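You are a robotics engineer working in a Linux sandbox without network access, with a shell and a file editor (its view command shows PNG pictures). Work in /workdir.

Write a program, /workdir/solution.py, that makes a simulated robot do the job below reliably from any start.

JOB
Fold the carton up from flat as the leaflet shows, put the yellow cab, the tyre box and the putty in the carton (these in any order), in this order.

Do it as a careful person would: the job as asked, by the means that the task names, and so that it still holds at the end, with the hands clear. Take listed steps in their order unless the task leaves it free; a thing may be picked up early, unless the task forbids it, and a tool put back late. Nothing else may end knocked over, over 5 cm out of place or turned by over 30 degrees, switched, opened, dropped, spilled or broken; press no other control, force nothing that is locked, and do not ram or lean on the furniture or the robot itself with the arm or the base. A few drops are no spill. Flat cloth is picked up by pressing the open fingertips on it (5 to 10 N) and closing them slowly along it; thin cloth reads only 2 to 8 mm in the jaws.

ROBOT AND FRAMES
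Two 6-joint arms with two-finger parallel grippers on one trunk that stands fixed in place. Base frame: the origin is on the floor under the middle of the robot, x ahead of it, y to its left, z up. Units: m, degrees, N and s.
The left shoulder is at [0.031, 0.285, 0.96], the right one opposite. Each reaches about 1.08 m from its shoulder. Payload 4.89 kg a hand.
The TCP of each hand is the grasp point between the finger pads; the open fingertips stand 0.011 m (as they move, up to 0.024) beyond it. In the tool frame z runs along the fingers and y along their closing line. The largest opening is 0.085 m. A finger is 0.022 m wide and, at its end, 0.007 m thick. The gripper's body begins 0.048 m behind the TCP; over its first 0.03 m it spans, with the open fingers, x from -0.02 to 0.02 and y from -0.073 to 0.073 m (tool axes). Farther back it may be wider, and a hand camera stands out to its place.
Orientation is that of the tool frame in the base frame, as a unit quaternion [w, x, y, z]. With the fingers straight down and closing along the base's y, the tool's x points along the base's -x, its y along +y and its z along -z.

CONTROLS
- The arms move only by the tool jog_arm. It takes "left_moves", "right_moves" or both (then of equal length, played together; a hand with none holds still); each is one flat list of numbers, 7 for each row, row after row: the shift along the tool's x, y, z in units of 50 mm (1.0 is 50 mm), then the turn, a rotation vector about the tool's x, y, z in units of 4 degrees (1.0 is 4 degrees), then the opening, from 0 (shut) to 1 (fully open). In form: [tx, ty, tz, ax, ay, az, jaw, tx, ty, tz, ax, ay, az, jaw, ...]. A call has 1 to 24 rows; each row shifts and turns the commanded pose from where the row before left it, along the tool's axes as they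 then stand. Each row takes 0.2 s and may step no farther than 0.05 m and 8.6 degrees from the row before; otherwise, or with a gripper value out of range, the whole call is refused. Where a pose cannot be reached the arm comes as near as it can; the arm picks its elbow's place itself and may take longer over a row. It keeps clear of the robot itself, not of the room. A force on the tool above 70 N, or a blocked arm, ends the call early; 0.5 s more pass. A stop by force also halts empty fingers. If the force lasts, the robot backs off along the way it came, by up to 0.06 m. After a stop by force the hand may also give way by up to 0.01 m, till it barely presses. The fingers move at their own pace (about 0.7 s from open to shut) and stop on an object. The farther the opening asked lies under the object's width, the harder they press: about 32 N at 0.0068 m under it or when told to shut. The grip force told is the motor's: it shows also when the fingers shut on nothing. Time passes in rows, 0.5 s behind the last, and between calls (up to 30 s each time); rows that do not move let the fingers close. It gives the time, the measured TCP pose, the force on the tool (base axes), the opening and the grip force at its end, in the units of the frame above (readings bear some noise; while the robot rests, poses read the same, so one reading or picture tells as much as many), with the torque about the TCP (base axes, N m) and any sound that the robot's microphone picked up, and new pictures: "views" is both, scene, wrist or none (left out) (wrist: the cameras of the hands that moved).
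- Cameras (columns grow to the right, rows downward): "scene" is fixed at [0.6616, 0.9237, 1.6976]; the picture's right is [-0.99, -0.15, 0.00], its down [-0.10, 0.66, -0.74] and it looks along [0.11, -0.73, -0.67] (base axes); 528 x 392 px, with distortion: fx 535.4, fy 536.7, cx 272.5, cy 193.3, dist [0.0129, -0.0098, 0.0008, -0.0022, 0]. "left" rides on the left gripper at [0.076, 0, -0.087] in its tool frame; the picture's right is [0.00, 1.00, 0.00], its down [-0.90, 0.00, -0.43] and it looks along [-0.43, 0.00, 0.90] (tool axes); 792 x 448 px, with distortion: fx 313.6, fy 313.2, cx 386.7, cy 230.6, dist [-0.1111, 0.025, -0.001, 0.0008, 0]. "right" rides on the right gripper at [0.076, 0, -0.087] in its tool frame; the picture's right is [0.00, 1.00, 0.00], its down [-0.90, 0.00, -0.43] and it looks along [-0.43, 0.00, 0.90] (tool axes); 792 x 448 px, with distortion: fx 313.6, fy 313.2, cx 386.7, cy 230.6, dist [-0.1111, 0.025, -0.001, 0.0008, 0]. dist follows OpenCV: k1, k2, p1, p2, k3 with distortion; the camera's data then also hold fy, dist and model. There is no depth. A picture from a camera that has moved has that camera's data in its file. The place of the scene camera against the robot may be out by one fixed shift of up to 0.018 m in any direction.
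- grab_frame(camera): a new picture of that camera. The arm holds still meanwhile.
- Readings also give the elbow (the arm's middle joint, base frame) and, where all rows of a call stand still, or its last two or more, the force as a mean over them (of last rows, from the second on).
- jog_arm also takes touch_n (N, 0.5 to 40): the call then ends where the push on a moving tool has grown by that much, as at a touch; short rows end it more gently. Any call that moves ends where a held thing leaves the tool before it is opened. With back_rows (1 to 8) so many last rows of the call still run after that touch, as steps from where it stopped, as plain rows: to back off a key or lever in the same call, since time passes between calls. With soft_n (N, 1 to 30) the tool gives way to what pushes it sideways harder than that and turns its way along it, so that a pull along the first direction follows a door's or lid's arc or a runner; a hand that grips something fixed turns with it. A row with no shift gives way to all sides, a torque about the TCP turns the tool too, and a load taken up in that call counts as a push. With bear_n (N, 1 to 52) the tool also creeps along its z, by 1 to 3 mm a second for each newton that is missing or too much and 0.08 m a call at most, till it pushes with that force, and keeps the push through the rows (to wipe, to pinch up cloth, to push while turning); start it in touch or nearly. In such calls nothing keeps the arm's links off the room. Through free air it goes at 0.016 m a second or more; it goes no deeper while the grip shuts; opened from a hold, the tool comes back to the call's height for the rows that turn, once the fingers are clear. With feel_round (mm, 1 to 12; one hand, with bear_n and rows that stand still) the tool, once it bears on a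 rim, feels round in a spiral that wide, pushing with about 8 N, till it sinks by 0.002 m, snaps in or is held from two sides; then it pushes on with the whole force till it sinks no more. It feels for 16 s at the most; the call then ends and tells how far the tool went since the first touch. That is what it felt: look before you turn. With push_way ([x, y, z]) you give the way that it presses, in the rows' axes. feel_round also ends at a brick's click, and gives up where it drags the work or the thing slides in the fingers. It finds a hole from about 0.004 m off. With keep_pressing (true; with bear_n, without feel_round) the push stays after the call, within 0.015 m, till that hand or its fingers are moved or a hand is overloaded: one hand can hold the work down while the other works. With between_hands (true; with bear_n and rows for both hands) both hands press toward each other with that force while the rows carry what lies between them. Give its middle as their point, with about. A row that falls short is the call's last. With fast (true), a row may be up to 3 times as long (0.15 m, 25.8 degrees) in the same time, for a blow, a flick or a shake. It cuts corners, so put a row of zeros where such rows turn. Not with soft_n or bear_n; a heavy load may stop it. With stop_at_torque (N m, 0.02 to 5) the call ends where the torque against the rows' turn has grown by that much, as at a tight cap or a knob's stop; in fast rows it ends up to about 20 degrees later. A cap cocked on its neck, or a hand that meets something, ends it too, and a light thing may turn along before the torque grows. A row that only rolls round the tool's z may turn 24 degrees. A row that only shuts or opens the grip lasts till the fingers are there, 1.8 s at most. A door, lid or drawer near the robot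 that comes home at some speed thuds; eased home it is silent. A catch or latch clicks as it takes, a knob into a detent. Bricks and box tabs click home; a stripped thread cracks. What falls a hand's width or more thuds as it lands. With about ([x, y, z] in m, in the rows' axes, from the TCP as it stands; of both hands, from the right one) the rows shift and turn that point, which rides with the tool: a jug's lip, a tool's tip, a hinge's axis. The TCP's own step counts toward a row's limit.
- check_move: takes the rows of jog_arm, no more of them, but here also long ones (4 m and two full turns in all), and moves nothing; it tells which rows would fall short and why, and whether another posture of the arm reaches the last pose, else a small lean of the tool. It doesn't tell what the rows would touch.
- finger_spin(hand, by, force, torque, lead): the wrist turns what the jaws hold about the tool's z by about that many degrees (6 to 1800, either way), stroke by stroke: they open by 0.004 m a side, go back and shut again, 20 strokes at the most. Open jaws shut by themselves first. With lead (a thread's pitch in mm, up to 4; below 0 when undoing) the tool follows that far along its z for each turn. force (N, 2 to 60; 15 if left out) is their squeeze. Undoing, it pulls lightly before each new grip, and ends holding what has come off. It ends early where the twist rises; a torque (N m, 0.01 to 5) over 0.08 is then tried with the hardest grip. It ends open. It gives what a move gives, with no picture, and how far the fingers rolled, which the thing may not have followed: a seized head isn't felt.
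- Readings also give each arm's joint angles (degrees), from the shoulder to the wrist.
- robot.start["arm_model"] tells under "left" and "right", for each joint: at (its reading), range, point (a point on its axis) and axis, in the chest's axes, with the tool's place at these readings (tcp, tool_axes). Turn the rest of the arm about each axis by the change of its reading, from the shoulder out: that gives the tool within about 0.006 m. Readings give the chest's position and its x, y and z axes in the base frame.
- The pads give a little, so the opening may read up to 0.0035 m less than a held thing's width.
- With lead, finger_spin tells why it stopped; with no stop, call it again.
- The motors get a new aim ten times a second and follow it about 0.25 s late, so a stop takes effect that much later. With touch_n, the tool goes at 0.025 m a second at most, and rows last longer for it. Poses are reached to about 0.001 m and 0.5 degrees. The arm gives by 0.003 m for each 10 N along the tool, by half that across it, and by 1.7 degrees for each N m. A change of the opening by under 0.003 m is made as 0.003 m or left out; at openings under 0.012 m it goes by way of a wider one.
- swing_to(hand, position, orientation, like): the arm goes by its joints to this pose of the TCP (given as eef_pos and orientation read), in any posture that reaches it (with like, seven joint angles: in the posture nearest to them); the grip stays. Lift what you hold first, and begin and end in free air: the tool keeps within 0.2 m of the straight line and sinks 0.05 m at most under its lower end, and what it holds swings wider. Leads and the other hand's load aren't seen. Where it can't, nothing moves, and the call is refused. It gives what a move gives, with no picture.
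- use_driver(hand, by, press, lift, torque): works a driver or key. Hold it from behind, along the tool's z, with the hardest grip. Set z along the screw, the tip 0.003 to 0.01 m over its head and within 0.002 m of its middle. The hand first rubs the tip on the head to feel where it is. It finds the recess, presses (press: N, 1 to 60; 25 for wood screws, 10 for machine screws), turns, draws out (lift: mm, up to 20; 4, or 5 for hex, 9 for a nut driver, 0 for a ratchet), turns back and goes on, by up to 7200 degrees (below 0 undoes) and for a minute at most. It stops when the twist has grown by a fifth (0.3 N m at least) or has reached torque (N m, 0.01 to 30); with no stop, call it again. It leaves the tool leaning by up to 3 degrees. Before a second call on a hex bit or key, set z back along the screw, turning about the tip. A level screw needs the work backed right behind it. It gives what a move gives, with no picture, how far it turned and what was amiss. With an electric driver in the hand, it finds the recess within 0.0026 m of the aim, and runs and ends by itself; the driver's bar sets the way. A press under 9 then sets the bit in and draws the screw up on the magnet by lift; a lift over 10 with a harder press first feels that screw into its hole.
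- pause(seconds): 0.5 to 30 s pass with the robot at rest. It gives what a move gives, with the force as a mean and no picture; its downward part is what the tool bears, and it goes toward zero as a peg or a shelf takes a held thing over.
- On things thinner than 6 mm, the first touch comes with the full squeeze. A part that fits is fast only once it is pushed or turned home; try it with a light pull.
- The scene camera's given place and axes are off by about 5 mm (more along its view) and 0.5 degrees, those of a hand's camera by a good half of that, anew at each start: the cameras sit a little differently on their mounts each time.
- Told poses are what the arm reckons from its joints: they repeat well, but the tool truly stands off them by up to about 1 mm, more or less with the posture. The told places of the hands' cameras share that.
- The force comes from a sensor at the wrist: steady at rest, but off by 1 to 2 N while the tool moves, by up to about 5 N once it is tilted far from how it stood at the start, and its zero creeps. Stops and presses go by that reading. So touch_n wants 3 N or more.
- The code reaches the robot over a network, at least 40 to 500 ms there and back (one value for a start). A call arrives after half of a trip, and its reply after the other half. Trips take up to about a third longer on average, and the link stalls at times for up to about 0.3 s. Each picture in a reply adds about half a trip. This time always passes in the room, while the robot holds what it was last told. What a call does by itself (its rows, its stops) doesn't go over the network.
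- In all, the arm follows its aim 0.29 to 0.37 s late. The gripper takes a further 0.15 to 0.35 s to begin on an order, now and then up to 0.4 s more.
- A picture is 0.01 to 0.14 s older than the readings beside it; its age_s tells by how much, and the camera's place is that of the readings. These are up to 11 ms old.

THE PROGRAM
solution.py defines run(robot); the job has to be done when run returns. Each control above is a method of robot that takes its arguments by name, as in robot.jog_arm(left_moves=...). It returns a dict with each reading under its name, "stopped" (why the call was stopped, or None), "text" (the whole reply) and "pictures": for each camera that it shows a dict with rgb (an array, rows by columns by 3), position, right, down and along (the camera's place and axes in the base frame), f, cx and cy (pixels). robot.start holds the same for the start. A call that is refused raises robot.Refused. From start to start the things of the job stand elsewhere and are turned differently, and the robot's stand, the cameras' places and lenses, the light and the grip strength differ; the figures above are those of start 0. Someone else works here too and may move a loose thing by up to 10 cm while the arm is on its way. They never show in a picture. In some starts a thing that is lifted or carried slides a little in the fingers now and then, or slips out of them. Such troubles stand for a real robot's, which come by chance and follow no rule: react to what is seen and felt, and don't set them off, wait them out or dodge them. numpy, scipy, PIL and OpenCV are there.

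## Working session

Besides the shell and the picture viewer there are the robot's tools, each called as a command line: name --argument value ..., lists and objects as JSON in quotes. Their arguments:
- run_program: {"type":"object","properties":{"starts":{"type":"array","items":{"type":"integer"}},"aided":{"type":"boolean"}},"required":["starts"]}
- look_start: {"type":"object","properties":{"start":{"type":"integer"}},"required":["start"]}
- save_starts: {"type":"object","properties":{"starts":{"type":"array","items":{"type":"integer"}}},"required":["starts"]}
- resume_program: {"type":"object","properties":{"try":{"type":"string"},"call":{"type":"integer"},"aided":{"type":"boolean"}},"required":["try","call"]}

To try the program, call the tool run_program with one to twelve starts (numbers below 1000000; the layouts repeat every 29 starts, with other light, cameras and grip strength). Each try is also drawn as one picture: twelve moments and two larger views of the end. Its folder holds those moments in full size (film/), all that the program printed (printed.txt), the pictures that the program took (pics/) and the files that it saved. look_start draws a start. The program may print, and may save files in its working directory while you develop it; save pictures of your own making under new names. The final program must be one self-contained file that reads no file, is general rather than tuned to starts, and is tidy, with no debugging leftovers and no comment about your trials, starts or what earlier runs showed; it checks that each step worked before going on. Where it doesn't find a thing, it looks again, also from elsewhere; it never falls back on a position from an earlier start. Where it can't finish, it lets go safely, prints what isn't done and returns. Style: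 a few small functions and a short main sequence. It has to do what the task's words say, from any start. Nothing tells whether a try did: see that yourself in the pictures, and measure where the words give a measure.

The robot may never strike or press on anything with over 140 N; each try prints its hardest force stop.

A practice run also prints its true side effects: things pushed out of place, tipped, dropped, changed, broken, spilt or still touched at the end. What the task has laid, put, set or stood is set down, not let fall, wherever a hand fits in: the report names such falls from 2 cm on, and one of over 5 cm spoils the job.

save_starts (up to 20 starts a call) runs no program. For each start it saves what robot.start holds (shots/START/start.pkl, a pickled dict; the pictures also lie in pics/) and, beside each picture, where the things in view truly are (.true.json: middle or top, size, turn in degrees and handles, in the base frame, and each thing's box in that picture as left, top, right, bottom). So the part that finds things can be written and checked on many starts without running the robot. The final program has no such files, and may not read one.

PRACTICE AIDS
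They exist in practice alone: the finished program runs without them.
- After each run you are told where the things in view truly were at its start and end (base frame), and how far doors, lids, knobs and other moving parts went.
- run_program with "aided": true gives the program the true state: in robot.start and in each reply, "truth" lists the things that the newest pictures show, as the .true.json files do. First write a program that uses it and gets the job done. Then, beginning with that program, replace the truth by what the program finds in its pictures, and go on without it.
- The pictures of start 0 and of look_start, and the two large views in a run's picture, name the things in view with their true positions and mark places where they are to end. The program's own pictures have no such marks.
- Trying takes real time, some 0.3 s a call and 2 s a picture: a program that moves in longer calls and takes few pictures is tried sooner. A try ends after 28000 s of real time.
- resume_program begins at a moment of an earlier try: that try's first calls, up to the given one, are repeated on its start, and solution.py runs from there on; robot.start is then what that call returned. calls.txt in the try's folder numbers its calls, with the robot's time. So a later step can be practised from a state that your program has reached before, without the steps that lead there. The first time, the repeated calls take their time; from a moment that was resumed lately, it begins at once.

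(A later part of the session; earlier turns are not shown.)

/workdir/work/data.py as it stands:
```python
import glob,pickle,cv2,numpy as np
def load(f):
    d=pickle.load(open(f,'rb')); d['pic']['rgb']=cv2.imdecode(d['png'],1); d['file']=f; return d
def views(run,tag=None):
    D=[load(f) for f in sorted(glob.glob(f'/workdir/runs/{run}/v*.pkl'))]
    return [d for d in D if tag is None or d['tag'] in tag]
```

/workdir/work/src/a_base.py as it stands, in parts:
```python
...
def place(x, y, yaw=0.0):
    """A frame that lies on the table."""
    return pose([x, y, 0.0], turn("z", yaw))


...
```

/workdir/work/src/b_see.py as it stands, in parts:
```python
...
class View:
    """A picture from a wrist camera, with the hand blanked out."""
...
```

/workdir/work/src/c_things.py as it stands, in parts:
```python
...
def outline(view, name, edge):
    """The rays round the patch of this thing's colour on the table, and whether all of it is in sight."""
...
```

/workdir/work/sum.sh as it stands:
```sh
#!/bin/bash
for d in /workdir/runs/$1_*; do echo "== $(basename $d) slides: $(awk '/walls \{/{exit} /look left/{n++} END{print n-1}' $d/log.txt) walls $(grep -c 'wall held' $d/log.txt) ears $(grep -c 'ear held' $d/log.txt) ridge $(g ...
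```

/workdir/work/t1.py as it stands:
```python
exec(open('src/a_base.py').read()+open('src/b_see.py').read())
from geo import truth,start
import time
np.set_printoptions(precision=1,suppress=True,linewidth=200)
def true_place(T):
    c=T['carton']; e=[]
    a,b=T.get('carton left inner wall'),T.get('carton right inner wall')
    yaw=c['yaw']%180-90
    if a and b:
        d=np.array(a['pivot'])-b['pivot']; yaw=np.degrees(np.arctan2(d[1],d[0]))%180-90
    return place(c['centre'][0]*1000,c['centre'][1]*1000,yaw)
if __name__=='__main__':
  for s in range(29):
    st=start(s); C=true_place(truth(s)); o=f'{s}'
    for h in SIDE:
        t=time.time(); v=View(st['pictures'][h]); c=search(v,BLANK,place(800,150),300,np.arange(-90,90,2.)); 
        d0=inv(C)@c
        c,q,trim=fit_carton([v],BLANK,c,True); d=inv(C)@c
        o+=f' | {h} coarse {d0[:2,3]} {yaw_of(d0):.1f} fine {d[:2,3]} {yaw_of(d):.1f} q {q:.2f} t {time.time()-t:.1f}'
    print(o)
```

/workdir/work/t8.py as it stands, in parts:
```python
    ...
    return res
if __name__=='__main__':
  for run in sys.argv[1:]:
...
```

run_program --starts '[36,37,40,44,45,46,48,50,55]' --aided true

```text
start 36: the program ran to its end; ended at 674 s after 293 calls; force stops 0; side effects: none; picture: runs/044_start36/film.png
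truly, at the start (base frame, m): carton middle [0.789, 0.251, 0.741], turned -85.0 degrees; yellow cab middle [0.797, -0.221, 0.767], turned 151.0 degrees; carton inside top [0.793, 0.251, 0.743], turned -85.0 degrees; tyre box middle [0.871, -0.069, 0.758], turned 143.0 degrees; putty middle [0.765, -0.088, 0.759], turned -48.0 degrees; carton front wall middle [0.691, 0.242, 0.741], turned to 0.0 degrees (shut 90.0, open 0.0); carton left front ear middle [0.68, 0.376, 0.741], turned to 0.0 degrees (shut 90.0, open 0.0); carton left outer wall middle [0.776, 0.39, 0.741], turned to 0.0 degrees (shut 90.0, open 0.0); carton left wall top middle [0.773, 0.425, 0.741], turned to 0.0 degrees (shut 90.0, open 0.0); carton right front ear middle [0.705, 0.108, 0.741], turned to 0.0 degrees (shut 90.0, open 0.0); carton left inner wall middle [0.77, 0.459, 0.741], turned to 0.0 degrees (shut 90.0, open 0.0); carton right outer wall middle [0.802, 0.112, 0.741], turned to 0.0 degrees (shut 90.0, open 0.0); carton back wall middle [0.887, 0.26, 0.741], turned to 0.0 degrees (shut 90.0, open 0.0); carton left back ear middle [0.873, 0.394, 0.741], turned to 0.0 degrees (shut 90.0, open 0.0); carton right wall top middle [0.805, 0.077, 0.741], turned to 0.0 degrees (shut 90.0, open 0.0); carton right inner wall middle [0.808, 0.043, 0.741], turned to 0.0 degrees (shut 90.0, open 0.0)
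truly, at the end (base frame, m): carton middle [0.686, 0.141, 0.741], turned -86.0 degrees; yellow cab middle [0.692, 0.087, 0.77], turned -86.0 degrees; carton inside top [0.69, 0.141, 0.743], turned -86.0 degrees; tyre box middle [0.688, 0.157, 0.761], turned -176.0 degrees; putty middle [0.682, 0.21, 0.762], turned 16.0 degrees; carton right wall top middle [0.694, 0.036, 0.804], turned to 93.3 degrees (shut 90.0, open 0.0); carton right inner wall middle [0.694, 0.039, 0.773], turned to 86.1 degrees (shut 90.0, open 0.0); carton right outer wall middle [0.694, 0.032, 0.773], turned to 89.6 degrees (shut 90.0, open 0.0); carton right back ear middle [0.731, 0.039, 0.772], turned to 89.6 degrees (shut 90.0, open 0.0); carton right front ear middle [0.657, 0.033, 0.772], turned to 89.6 degrees (shut 90.0, open 0.0); carton back wall middle [0.753, 0.146, 0.773], turned to 89.2 degrees (shut 90.0, open 0.0); carton front wall middle [0.62, 0.136, 0.773], turned to 89.4 degrees (shut 90.0, open 0.0); carton left wall top middle [0.678, 0.246, 0.805], turned to 89.8 degrees (shut 90.0, open 0.0); carton left inner wall middle [0.679, 0.242, 0.774], turned to 89.6 degrees (shut 90.0, open 0.0); carton left outer wall middle [0.678, 0.249, 0.773], turned to 89.6 degrees (shut 90.0, open 0.0); carton left front ear middle [0.642, 0.243, 0.772], turned to 89.6 degrees (shut 90.0, open 0.0)
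truly, parts that move: carton front wall turns from 90 (shut) to 0 (open) degrees: 0 at the start, 0 to 133.6 on the way, 89.4 at the end; carton left front ear turns from 90 (shut) to 0 (open) degrees: 0 at the start, -0.1 to 143.1 on the way, 89.6 at the end; carton left outer wall turns from 90 (shut) to 0 (open) degrees: 0 at the start, 0 to 90.2 on the way, 89.6 at the end; carton left wall top turns from 90 (shut) to 0 (open) degrees: 0 at the start, 0 to 99.3 on the way, 89.8 at the end; carton right front ear turns from 90 (shut) to 0 (open) degrees: 0 at the start, -0.1 to 147.1 on the way, 89.6 at the end; carton left inner wall turns from 90 (shut) to 0 (open) degrees: 0 at the start, 0 to 99.1 on the way, 89.6 at the end; carton right outer wall turns from 90 (shut) to 0 (open) degrees: 0 at the start, 0 to 96 on the way, 89.6 at the end; carton back wall turns from 90 (shut) to 0 (open) degrees: 0 at the start, 0 to 134.1 on the way, 89.2 at the end
The carton is folded, and the cab, the tyre box and the putty are in it.

start 37: the program ran to its end; ended at 634 s after 288 calls; force stops 0; side effects: none; picture: runs/044_start37/film.png
truly, at the start (base frame, m): carton middle [0.798, 0.28, 0.741], turned 73.0 degrees; yellow cab middle [0.824, -0.274, 0.767], turned -52.0 degrees; carton inside top [0.794, 0.281, 0.743], turned 73.0 degrees; tyre box middle [0.714, -0.079, 0.758], turned -79.0 degrees; putty middle [0.871, -0.112, 0.759], turned -132.0 degrees; carton back wall middle [0.704, 0.31, 0.741], turned to 0.0 degrees (shut 90.0, open 0.0); carton left back ear middle [0.665, 0.181, 0.741], turned to 0.0 degrees (shut 90.0, open 0.0); carton left outer wall middle [0.756, 0.147, 0.741], turned to 0.0 degrees (shut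 90.0, open 0.0); carton left wall top middle [0.745, 0.113, 0.741], turned to 0.0 degrees (shut 90.0, open 0.0); carton right back ear middle [0.746, 0.438, 0.741], turned to 0.0 degrees (shut 90.0, open 0.0); carton left inner wall middle [0.735, 0.081, 0.741], turned to 0.0 degrees (shut 90.0, open 0.0); carton right outer wall middle [0.84, 0.414, 0.741], turned to 0.0 degrees (shut 90.0, open 0.0); carton front wall middle [0.891, 0.251, 0.741], turned to 0.0 degrees (shut 90.0, open 0.0); carton left front ear middle [0.849, 0.123, 0.741], turned to 0.0 degrees (shut 90.0, open 0.0); carton right wall top middle [0.85, 0.447, 0.741], turned to 0.0 degrees (shut 90.0, open 0.0); carton right inner wall middle [0.86, 0.48, 0.741], turned to 0.0 degrees (shut 90.0, open 0.0)
truly, at the end (base frame, m): carton middle [0.689, 0.14, 0.741], turned 92.0 degrees; yellow cab middle [0.69, 0.088, 0.77], turned 93.0 degrees; carton inside top [0.685, 0.14, 0.743], turned 92.0 degrees; tyre box middle [0.691, 0.155, 0.761], turned -178.0 degrees; putty middle [0.685, 0.211, 0.762], turned -66.0 degrees; carton left wall top middle [0.694, 0.035, 0.804], turned to 93.7 degrees (shut 90.0, open 0.0); carton left inner wall middle [0.693, 0.039, 0.773], turned to 85.6 degrees (shut 90.0, open 0.0); carton left outer wall middle [0.694, 0.032, 0.773], turned to 89.6 degrees (shut 90.0, open 0.0); carton left back ear middle [0.657, 0.033, 0.772], turned to 89.6 degrees (shut 90.0, open 0.0); carton left front ear middle [0.731, 0.036, 0.772], turned to 89.6 degrees (shut 90.0, open 0.0); carton back wall middle [0.623, 0.137, 0.773], turned to 89.4 degrees (shut 90.0, open 0.0); carton front wall middle [0.756, 0.143, 0.773], turned to 89.2 degrees (shut 90.0, open 0.0); carton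 right wall top middle [0.685, 0.245, 0.804], turned to 90.9 degrees (shut 90.0, open 0.0); carton right inner wall middle [0.685, 0.241, 0.773], turned to 88.4 degrees (shut 90.0, open 0.0); carton right outer wall middle [0.685, 0.248, 0.773], turned to 89.6 degrees (shut 90.0, open 0.0); carton right back ear middle [0.648, 0.244, 0.772], turned to 89.6 degrees (shut 90.0, open 0.0)
truly, parts that move: carton back wall turns from 90 (shut) to 0 (open) degrees: 0 at the start, 0 to 130.9 on the way, 89.4 at the end; carton left back ear turns from 90 (shut) to 0 (open) degrees: 0 at the start, -0.1 to 145.1 on the way, 89.6 at the end; carton left outer wall turns from 90 (shut) to 0 (open) degrees: 0 at the start, 0 to 96.3 on the way, 89.6 at the end; carton left wall top turns from 90 (shut) to 0 (open) degrees: 0 at the start, 0 to 99.2 on the way, 93.7 at the end; carton right back ear turns from 90 (shut) to 0 (open) degrees: 0 at the start, -0.1 to 143.1 on the way, 89.6 at the end; carton left inner wall turns from 90 (shut) to 0 (open) degrees: 0 at the start, 0 to 108.8 on the way, 85.6 at the end; carton right outer wall turns from 90 (shut) to 0 (open) degrees: 0 at the start, 0 to 89.7 on the way, 89.6 at the end; carton front wall turns from 90 (shut) to 0 (open) degrees: 0 at the start, 0 to 135.2 on the way, 89.2 at the end
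The carton is folded, and the cab, the tyre box and the putty are in it.

start 40: the program ran to its end; ended at 556 s after 268 calls; force stops 0; side effects: none; picture: runs/044_start40/film.png
truly, at the start (base frame, m): carton middle [0.787, 0.194, 0.741], turned 101.0 degrees; yellow cab middle [0.894, -0.122, 0.767], turned -179.0 degrees; carton inside top [0.783, 0.193, 0.743], turned 101.0 degrees; tyre box middle [0.748, -0.191, 0.758], turned 2.0 degrees; putty middle [0.897, -0.281, 0.759], turned 80.0 degrees; carton back wall middle [0.69, 0.175, 0.741], turned to 0.0 degrees (shut 90.0, open 0.0); carton right back ear middle [0.666, 0.307, 0.741], turned to 0.0 degrees (shut 90.0, open 0.0); carton left back ear middle [0.718, 0.043, 0.741], turned to 0.0 degrees (shut 90.0, open 0.0); carton right outer wall middle [0.76, 0.331, 0.741], turned to 0.0 degrees (shut 90.0, open 0.0); carton right wall top middle [0.753, 0.365, 0.741], turned to 0.0 degrees (shut 90.0, open 0.0); carton right inner wall middle [0.746, 0.399, 0.741], turned to 0.0 degrees (shut 90.0, open 0.0); carton left outer wall middle [0.813, 0.056, 0.741], turned to 0.0 degrees (shut 90.0, open 0.0); carton left wall top middle [0.82, 0.022, 0.741], turned to 0.0 degrees (shut 90.0, open 0.0); carton front wall middle [0.883, 0.212, 0.741], turned to 0.0 degrees (shut 90.0, open 0.0); carton right front ear middle [0.856, 0.344, 0.741], turned to 0.0 degrees (shut 90.0, open 0.0); carton left inner wall middle [0.827, -0.012, 0.741], turned to 0.0 degrees (shut 90.0, open 0.0)
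truly, at the end (base frame, m): carton middle [0.739, 0.082, 0.741], turned 91.0 degrees; yellow cab middle [0.739, 0.029, 0.77], turned -89.0 degrees; carton inside top [0.735, 0.082, 0.743], turned 91.0 degrees; tyre box middle [0.741, 0.098, 0.761], turned 0.0 degrees; putty middle [0.738, 0.154, 0.762], turned 163.0 degrees; carton left wall top middle [0.741, -0.023, 0.804], turned to 93.7 degrees (shut 90.0, open 0.0); carton left inner wall middle [0.741, -0.019, 0.773], turned to 85.7 degrees (shut 90.0, open 0.0); carton left outer wall middle [0.741, -0.026, 0.773], turned to 89.6 degrees (shut 90.0, open 0.0); carton left back ear middle [0.704, -0.023, 0.772], turned to 89.6 degrees (shut 90.0, open 0.0); carton left front ear middle [0.778, -0.022, 0.772], turned to 89.6 degrees (shut 90.0, open 0.0); carton back wall middle [0.673, 0.081, 0.773], turned to 89.3 degrees (shut 90.0, open 0.0); carton front wall middle [0.806, 0.083, 0.773], turned to 89.2 degrees (shut 90.0, open 0.0); carton right wall top middle [0.738, 0.187, 0.804], turned to 90.7 degrees (shut 90.0, open 0.0); carton right inner wall middle [0.738, 0.184, 0.773], turned to 88.7 degrees (shut 90.0, open 0.0); carton right outer wall middle [0.738, 0.191, 0.773], turned to 89.6 degrees (shut 90.0, open 0.0); carton right back ear middle [0.701, 0.187, 0.772], turned to 89.6 degrees (shut 90.0, open 0.0)
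truly, parts that move: carton back wall turns from 90 (shut) to 0 (open) degrees: 0 at the start, 0 to 131 on the way, 89.3 at the end; carton right back ear turns from 90 (shut) to 0 (open) degrees: 0 at the start, -0.1 to 142.5 on the way, 89.6 at the end; carton left back ear turns from 90 (shut) to 0 (open) degrees: 0 at the start, -0.2 to 144.6 on the way, 89.6 at the end; carton right outer wall turns from 90 (shut) to 0 (open) degrees: 0 at the start, 0 to 89.8 on the way, 89.6 at the end; carton right wall top turns from 90 (shut) to 0 (open) degrees: 0 at the start, 0 to 98.3 on the way, 90.7 at the end; carton right inner wall turns from 90 (shut) to 0 (open) degrees: 0 at the start, 0 to 106.4 on the way, 88.7 at the end; carton left outer wall turns from 90 (shut) to 0 (open) degrees: 0 at the start, 0 to 96.3 on the way, 89.6 at the end; carton left wall top turns from 90 (shut) to 0 (open) degrees: 0 at the start, 0 to 97.9 on the way, 93.7 at the end
The carton is folded, and the cab, the tyre box and the putty are in it.

start 44: the program ran to its end; ended at 659 s after 266 calls; force stops 0; side effects: none; picture: runs/044_start44/film.png
truly, at the start (base frame, m): carton middle [0.831, 0.168, 0.741], turned -81.0 degrees; yellow cab middle [0.874, -0.211, 0.767], turned 139.0 degrees; carton inside top [0.835, 0.169, 0.743], turned -81.0 degrees; tyre box middle [0.719, -0.142, 0.758], turned -95.0 degrees; putty middle [0.732, -0.263, 0.759], turned -36.0 degrees; carton left front ear middle [0.715, 0.287, 0.741], turned to 0.0 degrees (shut 90.0, open 0.0); carton front wall middle [0.734, 0.153, 0.741], turned to 0.0 degrees (shut 90.0, open 0.0)
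truly, at the end (base frame, m): carton middle [0.739, 0.084, 0.741], turned -89.0 degrees; yellow cab middle [0.739, 0.029, 0.77], turned -89.0 degrees; carton inside top [0.743, 0.084, 0.743], turned -89.0 degrees; tyre box middle [0.74, 0.098, 0.761], turned -179.0 degrees; putty middle [0.738, 0.154, 0.762], turned 43.0 degrees; carton right wall top middle [0.741, -0.021, 0.805], turned to 89.6 degrees (shut 90.0, open 0.0); carton right inner wall middle [0.741, -0.017, 0.774], turned to 89.8 degrees (shut 90.0, open 0.0); carton right outer wall middle [0.741, -0.024, 0.773], turned to 89.6 degrees (shut 90.0, open 0.0); carton right front ear middle [0.704, -0.022, 0.772], turned to 89.6 degrees (shut 90.0, open 0.0); carton right back ear middle [0.778, -0.02, 0.772], turned to 89.6 degrees (shut 90.0, open 0.0); carton front wall middle [0.672, 0.083, 0.773], turned to 89.4 degrees (shut 90.0, open 0.0); carton back wall middle [0.806, 0.085, 0.773], turned to 89.2 degrees (shut 90.0, open 0.0); carton left wall top middle [0.737, 0.189, 0.804], turned to 91.2 degrees (shut 90.0, open 0.0); carton left inner wall middle [0.737, 0.186, 0.773], turned to 88.1 degrees (shut 90.0, open 0.0); carton left outer wall middle [0.737, 0.193, 0.773], turned to 89.6 degrees (shut 90.0, open 0.0); carton left front ear middle [0.7, 0.189, 0.772], turned to 89.6 degrees (shut 90.0, open 0.0)
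truly, parts that move: carton left front ear turns from 90 (shut) to 0 (open) degrees: 0 at the start, -0.1 to 143.9 on the way, 89.6 at the end; carton front wall turns from 90 (shut) to 0 (open) degrees: 0 at the start, 0 to 131.2 on the way, 89.4 at the end; carton left outer wall turns from 90 (shut) to 0 (open) degrees: 0 at the start, 0 to 89.7 on the way, 89.6 at the end; carton left wall top turns from 90 (shut) to 0 (open) degrees: 0 at the start, 0 to 98.3 on the way, 91.2 at the end; carton left inner wall turns from 90 (shut) to 0 (open) degrees: 0 at the start, 0 to 99.8 on the way, 88.1 at the end; carton left back ear turns from 90 (shut) to 0 (open) degrees: 0 at the start, -1 to 139.9 on the way, 89.6 at the end; carton right front ear turns from 90 (shut) to 0 (open) degrees: 0 at the start, -0.1 to 146.1 on the way, 89.6 at the end; carton back wall turns from 90 (shut) to 0 (open) degrees: 0 at the start, 0 to 134.7 on the way, 89.2 at the end
The carton is folded, and the cab, the tyre box and the putty are in it.

start 45: the program ran to its end; ended at 590 s after 275 calls; force stops 0; side effects: none; picture: runs/044_start45/film.png
truly, at the start (base frame, m): carton middle [0.765, 0.216, 0.741], turned -76.0 degrees; yellow cab middle [0.727, -0.145, 0.767], turned 170.0 degrees; carton inside top [0.768, 0.217, 0.743], turned -76.0 degrees; tyre box middle [0.907, -0.134, 0.758], turned -156.0 degrees; putty middle [0.811, -0.235, 0.759], turned 174.0 degrees; carton left front ear middle [0.637, 0.323, 0.741], turned to 0.0 degrees (shut 90.0, open 0.0); carton front wall middle [0.669, 0.192, 0.741], turned to 0.0 degrees (shut 90.0, open 0.0); carton left outer wall middle [0.73, 0.352, 0.741], turned to 0.0 degrees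 (shut 90.0, open 0.0); carton left wall top middle [0.721, 0.386, 0.741], turned to 0.0 degrees (shut 90.0, open 0.0); carton left inner wall middle [0.713, 0.419, 0.741], turned to 0.0 degrees (shut 90.0, open 0.0); carton right front ear middle [0.704, 0.062, 0.741], turned to 0.0 degrees (shut 90.0, open 0.0); carton right inner wall middle [0.816, 0.014, 0.741], turned to 0.0 degrees (shut 90.0, open 0.0); carton left back ear middle [0.825, 0.371, 0.741], turned to 0.0 degrees (shut 90.0, open 0.0); carton right wall top middle [0.808, 0.047, 0.741], turned to 0.0 degrees (shut 90.0, open 0.0); carton back wall middle [0.86, 0.241, 0.741], turned to 0.0 degrees (shut 90.0, open 0.0); carton right outer wall middle [0.799, 0.081, 0.741], turned to 0.0 degrees (shut 90.0, open 0.0)
truly, at the end (base frame, m): carton middle [0.738, 0.069, 0.741], turned -88.0 degrees; yellow cab middle [0.738, 0.016, 0.77], turned -88.0 degrees; carton inside top [0.742, 0.069, 0.743], turned -88.0 degrees; tyre box middle [0.739, 0.084, 0.761], turned -178.0 degrees; putty middle [0.736, 0.141, 0.762], turned -109.0 degrees; carton right wall top middle [0.741, -0.036, 0.805], turned to 88.8 degrees (shut 90.0, open 0.0); carton right inner wall middle [0.741, -0.032, 0.774], turned to 90.6 degrees (shut 90.0, open 0.0); carton right outer wall middle [0.741, -0.039, 0.773], turned to 89.6 degrees (shut 90.0, open 0.0); carton right front ear middle [0.704, -0.037, 0.772], turned to 89.6 degrees (shut 90.0, open 0.0); carton right back ear middle [0.778, -0.035, 0.772], turned to 89.6 degrees (shut 90.0, open 0.0); carton front wall middle [0.671, 0.067, 0.773], turned to 89.3 degrees (shut 90.0, open 0.0); carton back wall middle [0.805, 0.071, 0.773], turned to 89.3 degrees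 (shut 90.0, open 0.0); carton left wall top middle [0.735, 0.174, 0.805], turned to 89.7 degrees (shut 90.0, open 0.0); carton left inner wall middle [0.736, 0.171, 0.774], turned to 89.6 degrees (shut 90.0, open 0.0); carton left outer wall middle [0.735, 0.178, 0.773], turned to 89.6 degrees (shut 90.0, open 0.0); carton left front ear middle [0.699, 0.173, 0.772], turned to 89.6 degrees (shut 90.0, open 0.0)
truly, parts that move: carton left front ear turns from 90 (shut) to 0 (open) degrees: 0 at the start, -0.1 to 143.4 on the way, 89.6 at the end; carton front wall turns from 90 (shut) to 0 (open) degrees: 0 at the start, 0 to 131.5 on the way, 89.3 at the end; carton left outer wall turns from 90 (shut) to 0 (open) degrees: 0 at the start, 0 to 90 on the way, 89.6 at the end; carton left wall top turns from 90 (shut) to 0 (open) degrees: 0 at the start, 0 to 98.3 on the way, 89.7 at the end; carton left inner wall turns from 90 (shut) to 0 (open) degrees: 0 at the start, 0 to 109.4 on the way, 89.6 at the end; carton right front ear turns from 90 (shut) to 0 (open) degrees: 0 at the start, -0.1 to 146.4 on the way, 89.6 at the end; carton right inner wall turns from 90 (shut) to 0 (open) degrees: 0 at the start, 0 to 108 on the way, 90.6 at the end; carton left back ear turns from 90 (shut) to 0 (open) degrees: 0 at the start, -0.5 to 138.6 on the way, 89.6 at the end
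The carton is folded, and the cab, the tyre box and the putty are in it.

start 46: the program ran to its end; ended at 566 s after 272 calls; force stops 0; side effects: none; picture: runs/044_start46/film.png
truly, at the start (base frame, m): carton middle [0.754, 0.265, 0.741], turned 56.0 degrees; yellow cab middle [0.79, -0.059, 0.767], turned 178.0 degrees; carton inside top [0.75, 0.267, 0.743], turned 56.0 degrees; tyre box middle [0.871, -0.174, 0.758], turned -34.0 degrees; putty middle [0.693, -0.16, 0.759], turned 65.0 degrees; carton back wall middle [0.672, 0.32, 0.741], turned to 0.0 degrees (shut 90.0, open 0.0); carton right back ear middle [0.748, 0.431, 0.741], turned to 0.0 degrees (shut 90.0, open 0.0); carton left back ear middle [0.598, 0.207, 0.741], turned to 0.0 degrees (shut 90.0, open 0.0); carton right outer wall middle [0.832, 0.381, 0.741], turned to 0.0 degrees (shut 90.0, open 0.0); carton left outer wall middle [0.676, 0.149, 0.741], turned to 0.0 degrees (shut 90.0, open 0.0); carton right wall top middle [0.851, 0.41, 0.741], turned to 0.0 degrees (shut 90.0, open 0.0); carton left wall top middle [0.656, 0.12, 0.741], turned to 0.0 degrees (shut 90.0, open 0.0); carton right inner wall middle [0.87, 0.439, 0.741], turned to 0.0 degrees (shut 90.0, open 0.0); carton left inner wall middle [0.637, 0.091, 0.741], turned to 0.0 degrees (shut 90.0, open 0.0); carton front wall middle [0.835, 0.21, 0.741], turned to 0.0 degrees (shut 90.0, open 0.0); carton right front ear middle [0.909, 0.323, 0.741], turned to 0.0 degrees (shut 90.0, open 0.0)
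truly, at the end (base frame, m): carton middle [0.688, 0.141, 0.741], turned 92.0 degrees; yellow cab middle [0.69, 0.089, 0.77], turned -87.0 degrees; carton inside top [0.684, 0.141, 0.743], turned 92.0 degrees; tyre box middle [0.689, 0.157, 0.761], turned 2.0 degrees; putty middle [0.685, 0.211, 0.762], turned 128.0 degrees; carton left wall top middle [0.692, 0.036, 0.804], turned to 92.9 degrees (shut 90.0, open 0.0); carton left inner wall middle [0.692, 0.04, 0.773], turned to 86.5 degrees (shut 90.0, open 0.0); carton left outer wall middle [0.693, 0.033, 0.773], turned to 89.6 degrees (shut 90.0, open 0.0); carton left back ear middle [0.656, 0.034, 0.772], turned to 89.6 degrees (shut 90.0, open 0.0); carton left front ear middle [0.729, 0.038, 0.772], turned to 89.6 degrees (shut 90.0, open 0.0); carton back wall middle [0.621, 0.138, 0.773], turned to 89.4 degrees (shut 90.0, open 0.0); carton front wall middle [0.755, 0.144, 0.773], turned to 89.2 degrees (shut 90.0, open 0.0); carton right wall top middle [0.683, 0.246, 0.805], turned to 90.1 degrees (shut 90.0, open 0.0); carton right inner wall middle [0.683, 0.242, 0.773], turned to 89.3 degrees (shut 90.0, open 0.0); carton right outer wall middle [0.683, 0.25, 0.773], turned to 89.6 degrees (shut 90.0, open 0.0); carton right back ear middle [0.646, 0.245, 0.772], turned to 89.6 degrees (shut 90.0, open 0.0)
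truly, parts that move: carton back wall turns from 90 (shut) to 0 (open) degrees: 0 at the start, 0 to 133.1 on the way, 89.4 at the end; carton right back ear turns from 90 (shut) to 0 (open) degrees: 0 at the start, -0.1 to 141.9 on the way, 89.6 at the end; carton left back ear turns from 90 (shut) to 0 (open) degrees: 0 at the start, -0.1 to 145 on the way, 89.6 at the end; carton right outer wall turns from 90 (shut) to 0 (open) degrees: 0 at the start, 0 to 89.9 on the way, 89.6 at the end; carton left outer wall turns from 90 (shut) to 0 (open) degrees: 0 at the start, 0 to 96.2 on the way, 89.6 at the end; carton right wall top turns from 90 (shut) to 0 (open) degrees: 0 at the start, 0 to 98.3 on the way, 90.1 at the end; carton left wall top turns from 90 (shut) to 0 (open) degrees: 0 at the start, 0 to 99.2 on the way, 92.9 at the end; carton right inner wall turns from 90 (shut) to 0 (open) degrees: 0 at the start, 0 to 109.2 on the way, 89.3 at the end
The carton is folded, and the cab, the tyre box and the putty are in it.

start 48: the program ran to its end; ended at 617 s after 249 calls; force stops 0; side effects: none; picture: runs/044_start48/film.png
truly, at the start (base frame, m): carton middle [0.81, 0.254, 0.741], turned -86.0 degrees; yellow cab middle [0.905, -0.11, 0.767], turned 117.0 degrees; carton inside top [0.814, 0.254, 0.743], turned -86.0 degrees; tyre box middle [0.77, -0.162, 0.758], turned 107.0 degrees; putty middle [0.686, -0.22, 0.759], turned -18.0 degrees; carton front wall middle [0.712, 0.247, 0.741], turned to 0.0 degrees (shut 90.0, open 0.0); carton left front ear middle [0.704, 0.381, 0.741], turned to 0.0 degrees (shut 90.0, open 0.0); carton left outer wall middle [0.8, 0.393, 0.741], turned to 0.0 degrees (shut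 90.0, open 0.0); carton left wall top middle [0.797, 0.428, 0.741], turned to 0.0 degrees (shut 90.0, open 0.0); carton right front ear middle [0.723, 0.112, 0.741], turned to 0.0 degrees (shut 90.0, open 0.0); carton left inner wall middle [0.795, 0.462, 0.741], turned to 0.0 degrees (shut 90.0, open 0.0); carton right outer wall middle [0.82, 0.114, 0.741], turned to 0.0 degrees (shut 90.0, open 0.0); carton back wall middle [0.908, 0.261, 0.741], turned to 0.0 degrees (shut 90.0, open 0.0); carton left back ear middle [0.897, 0.395, 0.741], turned to 0.0 degrees (shut 90.0, open 0.0); carton right wall top middle [0.823, 0.079, 0.741], turned to 0.0 degrees (shut 90.0, open 0.0); carton right inner wall middle [0.825, 0.045, 0.741], turned to 0.0 degrees (shut 90.0, open 0.0)
truly, at the end (base frame, m): carton middle [0.691, 0.133, 0.741], turned -88.0 degrees; yellow cab middle [0.905, -0.11, 0.767], turned 117.0 degrees; carton inside top [0.695, 0.133, 0.743], turned -88.0 degrees; tyre box middle [0.77, -0.162, 0.758], turned 107.0 degrees; putty middle [0.686, -0.22, 0.759], turned -18.0 degrees; carton right wall top middle [0.694, 0.028, 0.804], turned to 92.6 degrees (shut 90.0, open 0.0); carton left wall top middle [0.688, 0.238, 0.805], turned to 90.0 degrees (shut 90.0, open 0.0); carton right back ear middle [0.731, 0.029, 0.772], turned to 89.6 degrees (shut 90.0, open 0.0); carton right outer wall middle [0.694, 0.025, 0.773], turned to 89.6 degrees (shut 90.0, open 0.0); carton right inner wall middle [0.694, 0.032, 0.773], turned to 86.7 degrees (shut 90.0, open 0.0); carton left outer wall middle [0.687, 0.241, 0.773], turned to 89.6 degrees (shut 90.0, open 0.0); carton right front ear middle [0.657, 0.027, 0.772], turned to 89.6 degrees (shut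 90.0, open 0.0); carton back wall middle [0.758, 0.135, 0.773], turned to 89.0 degrees (shut 90.0, open 0.0); carton front wall middle [0.624, 0.131, 0.773], turned to 89.4 degrees (shut 90.0, open 0.0)
truly, parts that move: carton front wall turns from 90 (shut) to 0 (open) degrees: 0 at the start, 0 to 129.9 on the way, 89.4 at the end; carton left front ear turns from 90 (shut) to 0 (open) degrees: 0 at the start, -0.1 to 143.4 on the way, 89.6 at the end; carton left outer wall turns from 90 (shut) to 0 (open) degrees: 0 at the start, 0 to 89.8 on the way, 89.6 at the end; carton left wall top turns from 90 (shut) to 0 (open) degrees: 0 at the start, 0 to 98.3 on the way, 90 at the end; carton right front ear turns from 90 (shut) to 0 (open) degrees: 0 at the start, -0.1 to 145.8 on the way, 89.6 at the end; carton left inner wall turns from 90 (shut) to 0 (open) degrees: 0 at the start, 0 to 105.7 on the way, 89.3 at the end; carton right outer wall turns from 90 (shut) to 0 (open) degrees: 0 at the start, 0 to 96.6 on the way, 89.6 at the end; carton back wall turns from 90 (shut) to 0 (open) degrees: 0 at the start, 0 to 134.3 on the way, 89 at the end
Not done: packing the carton (the tyre box is not to be made out).

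start 50: the program ran to its end; ended at 699 s after 286 calls; force stops 0; side effects: none; picture: runs/044_start50/film.png
truly, at the start (base frame, m): carton middle [0.829, 0.248, 0.741], turned 72.0 degrees; yellow cab middle [0.858, -0.248, 0.767], turned 104.0 degrees; carton inside top [0.825, 0.249, 0.743], turned 72.0 degrees; tyre box middle [0.816, -0.144, 0.758], turned 119.0 degrees; putty middle [1.031, -0.099, 0.759], turned 6.0 degrees; carton back wall middle [0.735, 0.278, 0.741], turned to 0.0 degrees (shut 90.0, open 0.0); carton left back ear middle [0.695, 0.149, 0.741], turned to 0.0 degrees (shut 90.0, open 0.0); carton left outer wall middle [0.785, 0.114, 0.741], turned to 0.0 degrees (shut 90.0, open 0.0); carton left wall top middle [0.775, 0.081, 0.741], turned to 0.0 degrees (shut 90.0, open 0.0); carton right back ear middle [0.778, 0.406, 0.741], turned to 0.0 degrees (shut 90.0, open 0.0); carton left inner wall middle [0.764, 0.049, 0.741], turned to 0.0 degrees (shut 90.0, open 0.0); carton right outer wall middle [0.872, 0.381, 0.741], turned to 0.0 degrees (shut 90.0, open 0.0); carton front wall middle [0.922, 0.217, 0.741], turned to 0.0 degrees (shut 90.0, open 0.0); carton left front ear middle [0.879, 0.089, 0.741], turned to 0.0 degrees (shut 90.0, open 0.0); carton right wall top middle [0.883, 0.414, 0.741], turned to 0.0 degrees (shut 90.0, open 0.0); carton right inner wall middle [0.893, 0.447, 0.741], turned to 0.0 degrees (shut 90.0, open 0.0)
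truly, at the end (base frame, m): carton middle [0.739, 0.083, 0.741], turned 92.0 degrees; yellow cab middle [0.74, 0.026, 0.77], turned -89.0 degrees; carton inside top [0.735, 0.083, 0.743], turned 92.0 degrees; tyre box middle [0.74, 0.096, 0.761], turned -179.0 degrees; putty middle [0.719, 0.153, 0.762], turned 73.0 degrees; carton left wall top middle [0.742, -0.022, 0.805], turned to 89.4 degrees (shut 90.0, open 0.0); carton left inner wall middle [0.742, -0.019, 0.774], turned to 89.9 degrees (shut 90.0, open 0.0); carton left back ear middle [0.705, -0.023, 0.772], turned to 89.6 degrees (shut 90.0, open 0.0); carton left outer wall middle [0.742, -0.026, 0.773], turned to 89.6 degrees (shut 90.0, open 0.0); carton back wall middle [0.672, 0.081, 0.773], turned to 89.3 degrees (shut 90.0, open 0.0); carton left front ear middle [0.779, -0.021, 0.772], turned to 89.6 degrees (shut 90.0, open 0.0); carton front wall middle [0.806, 0.085, 0.773], turned to 89.3 degrees (shut 90.0, open 0.0); carton right wall top middle [0.736, 0.188, 0.805], turned to 90.4 degrees (shut 90.0, open 0.0); carton right inner wall middle [0.737, 0.184, 0.773], turned to 89.0 degrees (shut 90.0, open 0.0); carton right back ear middle [0.7, 0.187, 0.772], turned to 89.6 degrees (shut 90.0, open 0.0); carton right outer wall middle [0.736, 0.191, 0.773], turned to 89.6 degrees (shut 90.0, open 0.0)
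truly, parts that move: carton back wall turns from 90 (shut) to 0 (open) degrees: 0 at the start, 0 to 131.7 on the way, 89.3 at the end; carton left back ear turns from 90 (shut) to 0 (open) degrees: 0 at the start, -0.1 to 144.8 on the way, 89.6 at the end; carton left outer wall turns from 90 (shut) to 0 (open) degrees: 0 at the start, 0 to 96.3 on the way, 89.6 at the end; carton left wall top turns from 90 (shut) to 0 (open) degrees: 0 at the start, 0 to 99.4 on the way, 89.4 at the end; carton right back ear turns from 90 (shut) to 0 (open) degrees: 0 at the start, -0.1 to 143.1 on the way, 89.6 at the end; carton left inner wall turns from 90 (shut) to 0 (open) degrees: 0 at the start, 0 to 108.8 on the way, 89.9 at the end; carton right outer wall turns from 90 (shut) to 0 (open) degrees: 0 at the start, 0 to 89.8 on the way, 89.6 at the end; carton front wall turns from 90 (shut) to 0 (open) degrees: 0 at the start, 0 to 134.3 on the way, 89.3 at the end
The carton is folded, and the cab, the tyre box and the putty are in it.

start 55: the program ran to its end; ended at 61 s after 38 calls; force stops 0; side effects: none; picture: runs/044_start55/film.png
truly, at the start (base frame, m): carton middle [0.759, 0.213, 0.741], turned -104.0 degrees; yellow cab middle [0.949, -0.148, 0.767], turned 54.0 degrees; carton inside top [0.763, 0.212, 0.743], turned -104.0 degrees; tyre box middle [0.645, -0.186, 0.758], turned 82.0 degrees; putty middle [0.819, -0.229, 0.759], turned -85.0 degrees; carton left front ear middle [0.697, 0.366, 0.741], turned to 0.0 degrees (shut 90.0, open 0.0); carton front wall middle [0.664, 0.236, 0.741], turned to 0.0 degrees (shut 90.0, open 0.0); carton left outer wall middle [0.792, 0.349, 0.741], turned to 0.0 degrees (shut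 90.0, open 0.0); carton left wall top middle [0.801, 0.383, 0.741], turned to 0.0 degrees (shut 90.0, open 0.0); carton left inner wall middle [0.809, 0.416, 0.741], turned to 0.0 degrees (shut 90.0, open 0.0); carton right inner wall middle [0.71, 0.009, 0.741], turned to 0.0 degrees (shut 90.0, open 0.0); carton left back ear middle [0.885, 0.321, 0.741], turned to 0.0 degrees (shut 90.0, open 0.0); carton right wall top middle [0.718, 0.043, 0.741], turned to 0.0 degrees (shut 90.0, open 0.0); carton right front ear middle [0.633, 0.104, 0.741], turned to 0.0 degrees (shut 90.0, open 0.0); carton back wall middle [0.855, 0.189, 0.741], turned to 0.0 degrees (shut 90.0, open 0.0); carton right outer wall middle [0.726, 0.077, 0.741], turned to 0.0 degrees (shut 90.0, open 0.0)
truly, at the end (base frame, m): carton middle [0.759, 0.213, 0.741], turned -104.0 degrees; yellow cab middle [0.949, -0.148, 0.767], turned 54.0 degrees; carton inside top [0.763, 0.212, 0.743], turned -104.0 degrees; tyre box middle [0.645, -0.186, 0.758], turned 82.0 degrees; putty middle [0.819, -0.229, 0.759], turned -85.0 degrees; carton right inner wall middle [0.71, 0.009, 0.741], turned to 0.0 degrees (shut 90.0, open 0.0); carton right wall top middle [0.718, 0.043, 0.741], turned to 0.0 degrees (shut 90.0, open 0.0); carton left front ear middle [0.697, 0.366, 0.741], turned to 0.0 degrees (shut 90.0, open 0.0); carton right outer wall middle [0.726, 0.077, 0.741], turned to 0.0 degrees (shut 90.0, open 0.0); carton right front ear middle [0.633, 0.104, 0.741], turned to 0.0 degrees (shut 90.0, open 0.0); carton left wall top middle [0.801, 0.383, 0.741], turned to 0.0 degrees (shut 90.0, open 0.0); carton left inner wall middle [0.809, 0.416, 0.741], turned to 0.0 degrees (shut 90.0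, open 0.0); carton left outer wall middle [0.792, 0.349, 0.741], turned to 0.0 degrees (shut 90.0, open 0.0); carton right back ear middle [0.821, 0.059, 0.741], turned to 0.0 degrees (shut 90.0, open 0.0); carton front wall middle [0.664, 0.236, 0.741], turned to 0.0 degrees (shut 90.0, open 0.0)
truly, parts that move: carton left front ear turns from 90 (shut) to 0 (open) degrees: 0 at the start, 0 to 0 on the way, 0 at the end; carton front wall turns from 90 (shut) to 0 (open) degrees: 0 at the start, 0 to 0 on the way, 0 at the end; carton left outer wall turns from 90 (shut) to 0 (open) degrees: 0 at the start, 0 to 0 on the way, 0 at the end; carton left wall top turns from 90 (shut) to 0 (open) degrees: 0 at the start, 0 to 0 on the way, 0 at the end; carton left inner wall turns from 90 (shut) to 0 (open) degrees: 0 at the start, 0 to 0 on the way, 0 at the end; carton right inner wall turns from 90 (shut) to 0 (open) degrees: 0 at the start, 0 to 0 on the way, 0 at the end; carton left back ear turns from 90 (shut) to 0 (open) degrees: 0 at the start, 0 to 0 on the way, 0 at the end; carton right wall top turns from 90 (shut) to 0 (open) degrees: 0 at the start, 0 to 0 on the way, 0 at the end
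Not done: folding the carton and packing it (the tyre box is not to be made out).
```

```bash
cd /workdir/work; ./sum.sh 044
```

```text
== 044_start36 slides: 3 walls 2 ears 4 ridge 2 carried 3 gmax  g 19.4 (3.2,15.8,179.8) 0.761 0 (2.0,-54.3,-90.2) 0.77 0 (1.1,69.1,11.8) 0.762 0 
== 044_start37 slides: 3 walls 2 ears 4 ridge 2 carried 4 gmax  g 18.0 (2.6,14.9,179.8) 0.761 0 (-1.0,-52.0,90.8) 0.77 0 (-1.2,71.1,-68.2) 0.762 0 
== 044_start40 slides: 2 walls 2 ears 4 ridge 2 carried 3 gmax  g 21.0 (2.2,16.0,-0.8) 0.761 0 (-0.8,-53.0,-89.8) 0.77 0 (0.1,72.0,162.2) 0.762 0 
== 044_start44 slides: 2 walls 2 ears 4 ridge 2 carried 3 gmax  g 23.4 (1.3,14.0,179.9) 0.761 0 (-1.1,-55.0,-90.1) 0.77 0 (0.4,70.0,41.9) 0.762 0 
== 044_start45 slides: 2 walls 2 ears 4 ridge 2 carried 3 gmax  g 18.2 (1.4,15.0,-179.4) 0.761 0 (-1.3,-53.0,-89.4) 0.77 0 (-0.2,72.0,-110.4) 0.762 0 
== 044_start46 slides: 3 walls 2 ears 4 ridge 2 carried 3 gmax  g 16.1 (1.7,15.9,-0.5) 0.761 0 (-0.3,-52.0,-89.5) 0.77 0 (0.1,70.1,125.5) 0.762 0 
== 044_start48 slides: 3 walls 2 ears 4 ridge 2 carried 0 gmax  (70.3,-297.2,105.3) 0.758 0 (206.8,-249.2,115.3) 0.767 0 (-15.4,-352.7,-19.7) 0.759 0 
!! STUCK the tyre box is not to be made out run:1231 < run:1138 < pack_goods:1077 < pack:1057 < locate:940
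== 044_start50 slides: 3 walls 2 ears 4 ridge 2 carried 4 gmax  g 18.8 (1.3,13.0,179.6) 0.761 0 (-0.4,-57.0,-90.4) 0.77 0 (-18.3,70.5,71.6) 0.762 0 
== 044_start55 slides: -1 walls 0 ears 0 ridge 0 carried 0 gmax  (-16.6,-414.6,95.6) 0.758 0 (269.8,-306.0,67.6) 0.767 0 (162.6,-415.4,-71.4) 0.759 0 
!! STUCK the tyre box is not to be made out <module>:74 < run:1231 < run:1134 < clear_the_way:1043 < locate:940
```

```bash
cd /workdir/runs; grep -E "seen tyre" 044_start48/log.txt 044_start55/log.txt | cut -c1-130; grep -E "putty" 044_start50/log.txt | sed -E 's/F \[[^]]*\]//' | cut -c1-150 | tail -8
```

```text
044_start48/log.txt:[20] t=41.5 seen tyre box (765.7,-163.0,107.2) h36 d2.3 err [0.3 4.4] 0 tilt 0
044_start48/log.txt:[26] t=52.0 seen tyre box (768.3,-161.2,107.3) h36 d1.9 err [1.3 1.4] 0 tilt 0
044_start48/log.txt:[29] t=59.9 seen tyre box (775.0,-192.7,-57.7) h70 d11.6 err [-30.8   4.2] 15 tilt 0
044_start48/log.txt:[31] t=66.5 seen tyre box (768.3,-162.3,107.1) h36 d2.2 err [0.2 1.7] 0 tilt 0
044_start48/log.txt:[33] t=73.2 seen tyre box (769.2,-163.6,107.6) h36 d1.7 err [-1.3  1.2] 1 tilt 0
044_start48/log.txt:[233] t=572.0 seen tyre box (774.1,-188.1,-58.0) h70 d7.7 err [-26.1   3.7] 15 tilt 0
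044_start48/log.txt:[235] t=578.8 seen tyre box (768.3,-161.4,106.4) h36 d1.8 err [1.  1.4] -1 tilt 0
044_start48/log.txt:[237] t=585.3 seen tyre box (773.5,-189.7,-60.1) h70 d8.7 err [-27.5   4.7] 13 tilt 0
044_start48/log.txt:[239] t=591.9 seen tyre box (768.9,-161.3,106.1) h36 d1.7 err [1.  0.8] -1 tilt 0
044_start48/log.txt:[241] t=598.4 seen tyre box (773.0,-188.3,-60.2) h70 d7.8 err [-26.    4.8] 13 tilt 0
044_start48/log.txt:[243] t=605.0 seen tyre box (756.7,-164.6,-76.8) h36 d2.3 err [ 1.4 13.5] -4 tilt 0
044_start48/log.txt:[245] t=611.6 seen tyre box (768.9,-163.4,106.5) h36 d2.1 err [-1.   1.4] -0 tilt 0
044_start55/log.txt:[20] t=36.9 seen tyre box (645.2,-186.0,82.6) h36 d3.3 err [-0.  -0.2] 1 tilt 0
044_start55/log.txt:[22] t=40.9 seen tyre box (640.3,-209.3,-89.0) h70 d5.3 err [-23.7   1.5] 9 tilt 0
044_start55/log.txt:[24] t=43.1 seen tyre box (645.6,-186.8,82.7) h36 d2.3 err [-0.7 -0.7] 1 tilt 0
044_start55/log.txt:[26] t=45.4 seen tyre box (640.1,-211.2,-88.8) h70 d6.4 err [-25.6   1.3] 9 tilt 0
044_start55/log.txt:[28] t=47.6 seen tyre box (645.4,-186.8,83.0) h36 d2.2 err [-0.7 -0.5] 1 tilt 0
044_start55/log.txt:[30] t=49.8 seen tyre box (640.3,-210.3,91.5) h70 d5.8 err [-24.8   1.3] 9 tilt 0
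044_start55/log.txt:[32] t=52.0 seen tyre box (640.4,-222.9,173.2) h70 d11.6 err [-37.1  -0.5] -89 tilt 0
044_start55/log.txt:[34] t=56.4 seen tyre box (643.5,-186.9,79.9) h36 d1.8 err [-1.1  1.3] -2 tilt 0
[45] t=91.5 seen putty (854.6,-26.7,-47.4) h38 d1.3 err [-2.1 -2.2] 0 tilt 0
[269] t=661.0 seen putty (855.0,-26.8,89.0) h38 d1.7 err [-1.7 -2.5] 0 tilt 0
[271] t=663.7 seen putty (854.7,-26.9,-41.5) h38 d1.6 err [-2.  -2.5] 0 tilt 0
[274] grip: tip [ 112.  -112.4   17.8]  w 42.3 g 18.8 putty in hand [-3.5  0.2 21.1] tilt 0 
[276] above: tip [-20.1  67.2 100.5]  w 42.3 g 18.8 putty in hand [-3.2  0.6 20.8] tilt 0 
[277] down: tip [-19.2  66.3  20.5]  w 42.3 g 18.6 tyre box in hand [ 53.1 -20.1  22.1] tilt 0 putty in hand [-4.1  0.5 20.8] tilt 0 
[280] carried putty w44 True to (719.5,148.9,15.4) in carton (0.6,68.6,15.2)
FINAL putty (-18.3,70.5,71.6) 0.762 0
```

```bash
cd /workdir/work; cat > t17.py <<'E'
from t8 import *
import re
def edge_of(run):
    m=re.match(r'edge \(([-\d.]+),([-\d.]+),([-\d.]+)\)',[l for l in open(f'/workdir/runs/{run}/log.txt') if l.startswith('edge')][0]); return place(*map(float,m.groups()))
def pix(v,rays):
    return cv2.projectPoints(np.column_stack([rays,np.ones(len(rays))]),np.zeros(3),np.zeros(3),v.lens,v.dist)[0][:,0]
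if __name__=='__main__':
    tiles=[]
    for a in sys.argv[2:]:
        run,n=a.split(':'); d=load(f'/workdir/runs/{run}/v{int(n):03d}.pkl'); v=View(d['pic']); name=sys.argv[1]
        rays,whole=outline(v,name,edge_of(run)); im=np.clip(v.rgb,0,255).astype(np.uint8)[...,::-1].copy()
        if rays is not None: cv2.polylines(im,[pix(v,rays).astype(np.int32)],True,(0,0,255),1)
        tiles.append(im[60:400,170:620])
    cv2.imwrite('v.png',np.vstack([np.hstack(tiles[i:i+3]) for i in range(0,len(tiles),3)]))
E
python3 t17.py "tyre box" 044_start48:233 044_start48:235 044_start48:243 044_start55:22 044_start55:24 044_start55:32
```

```text
(no output)
```

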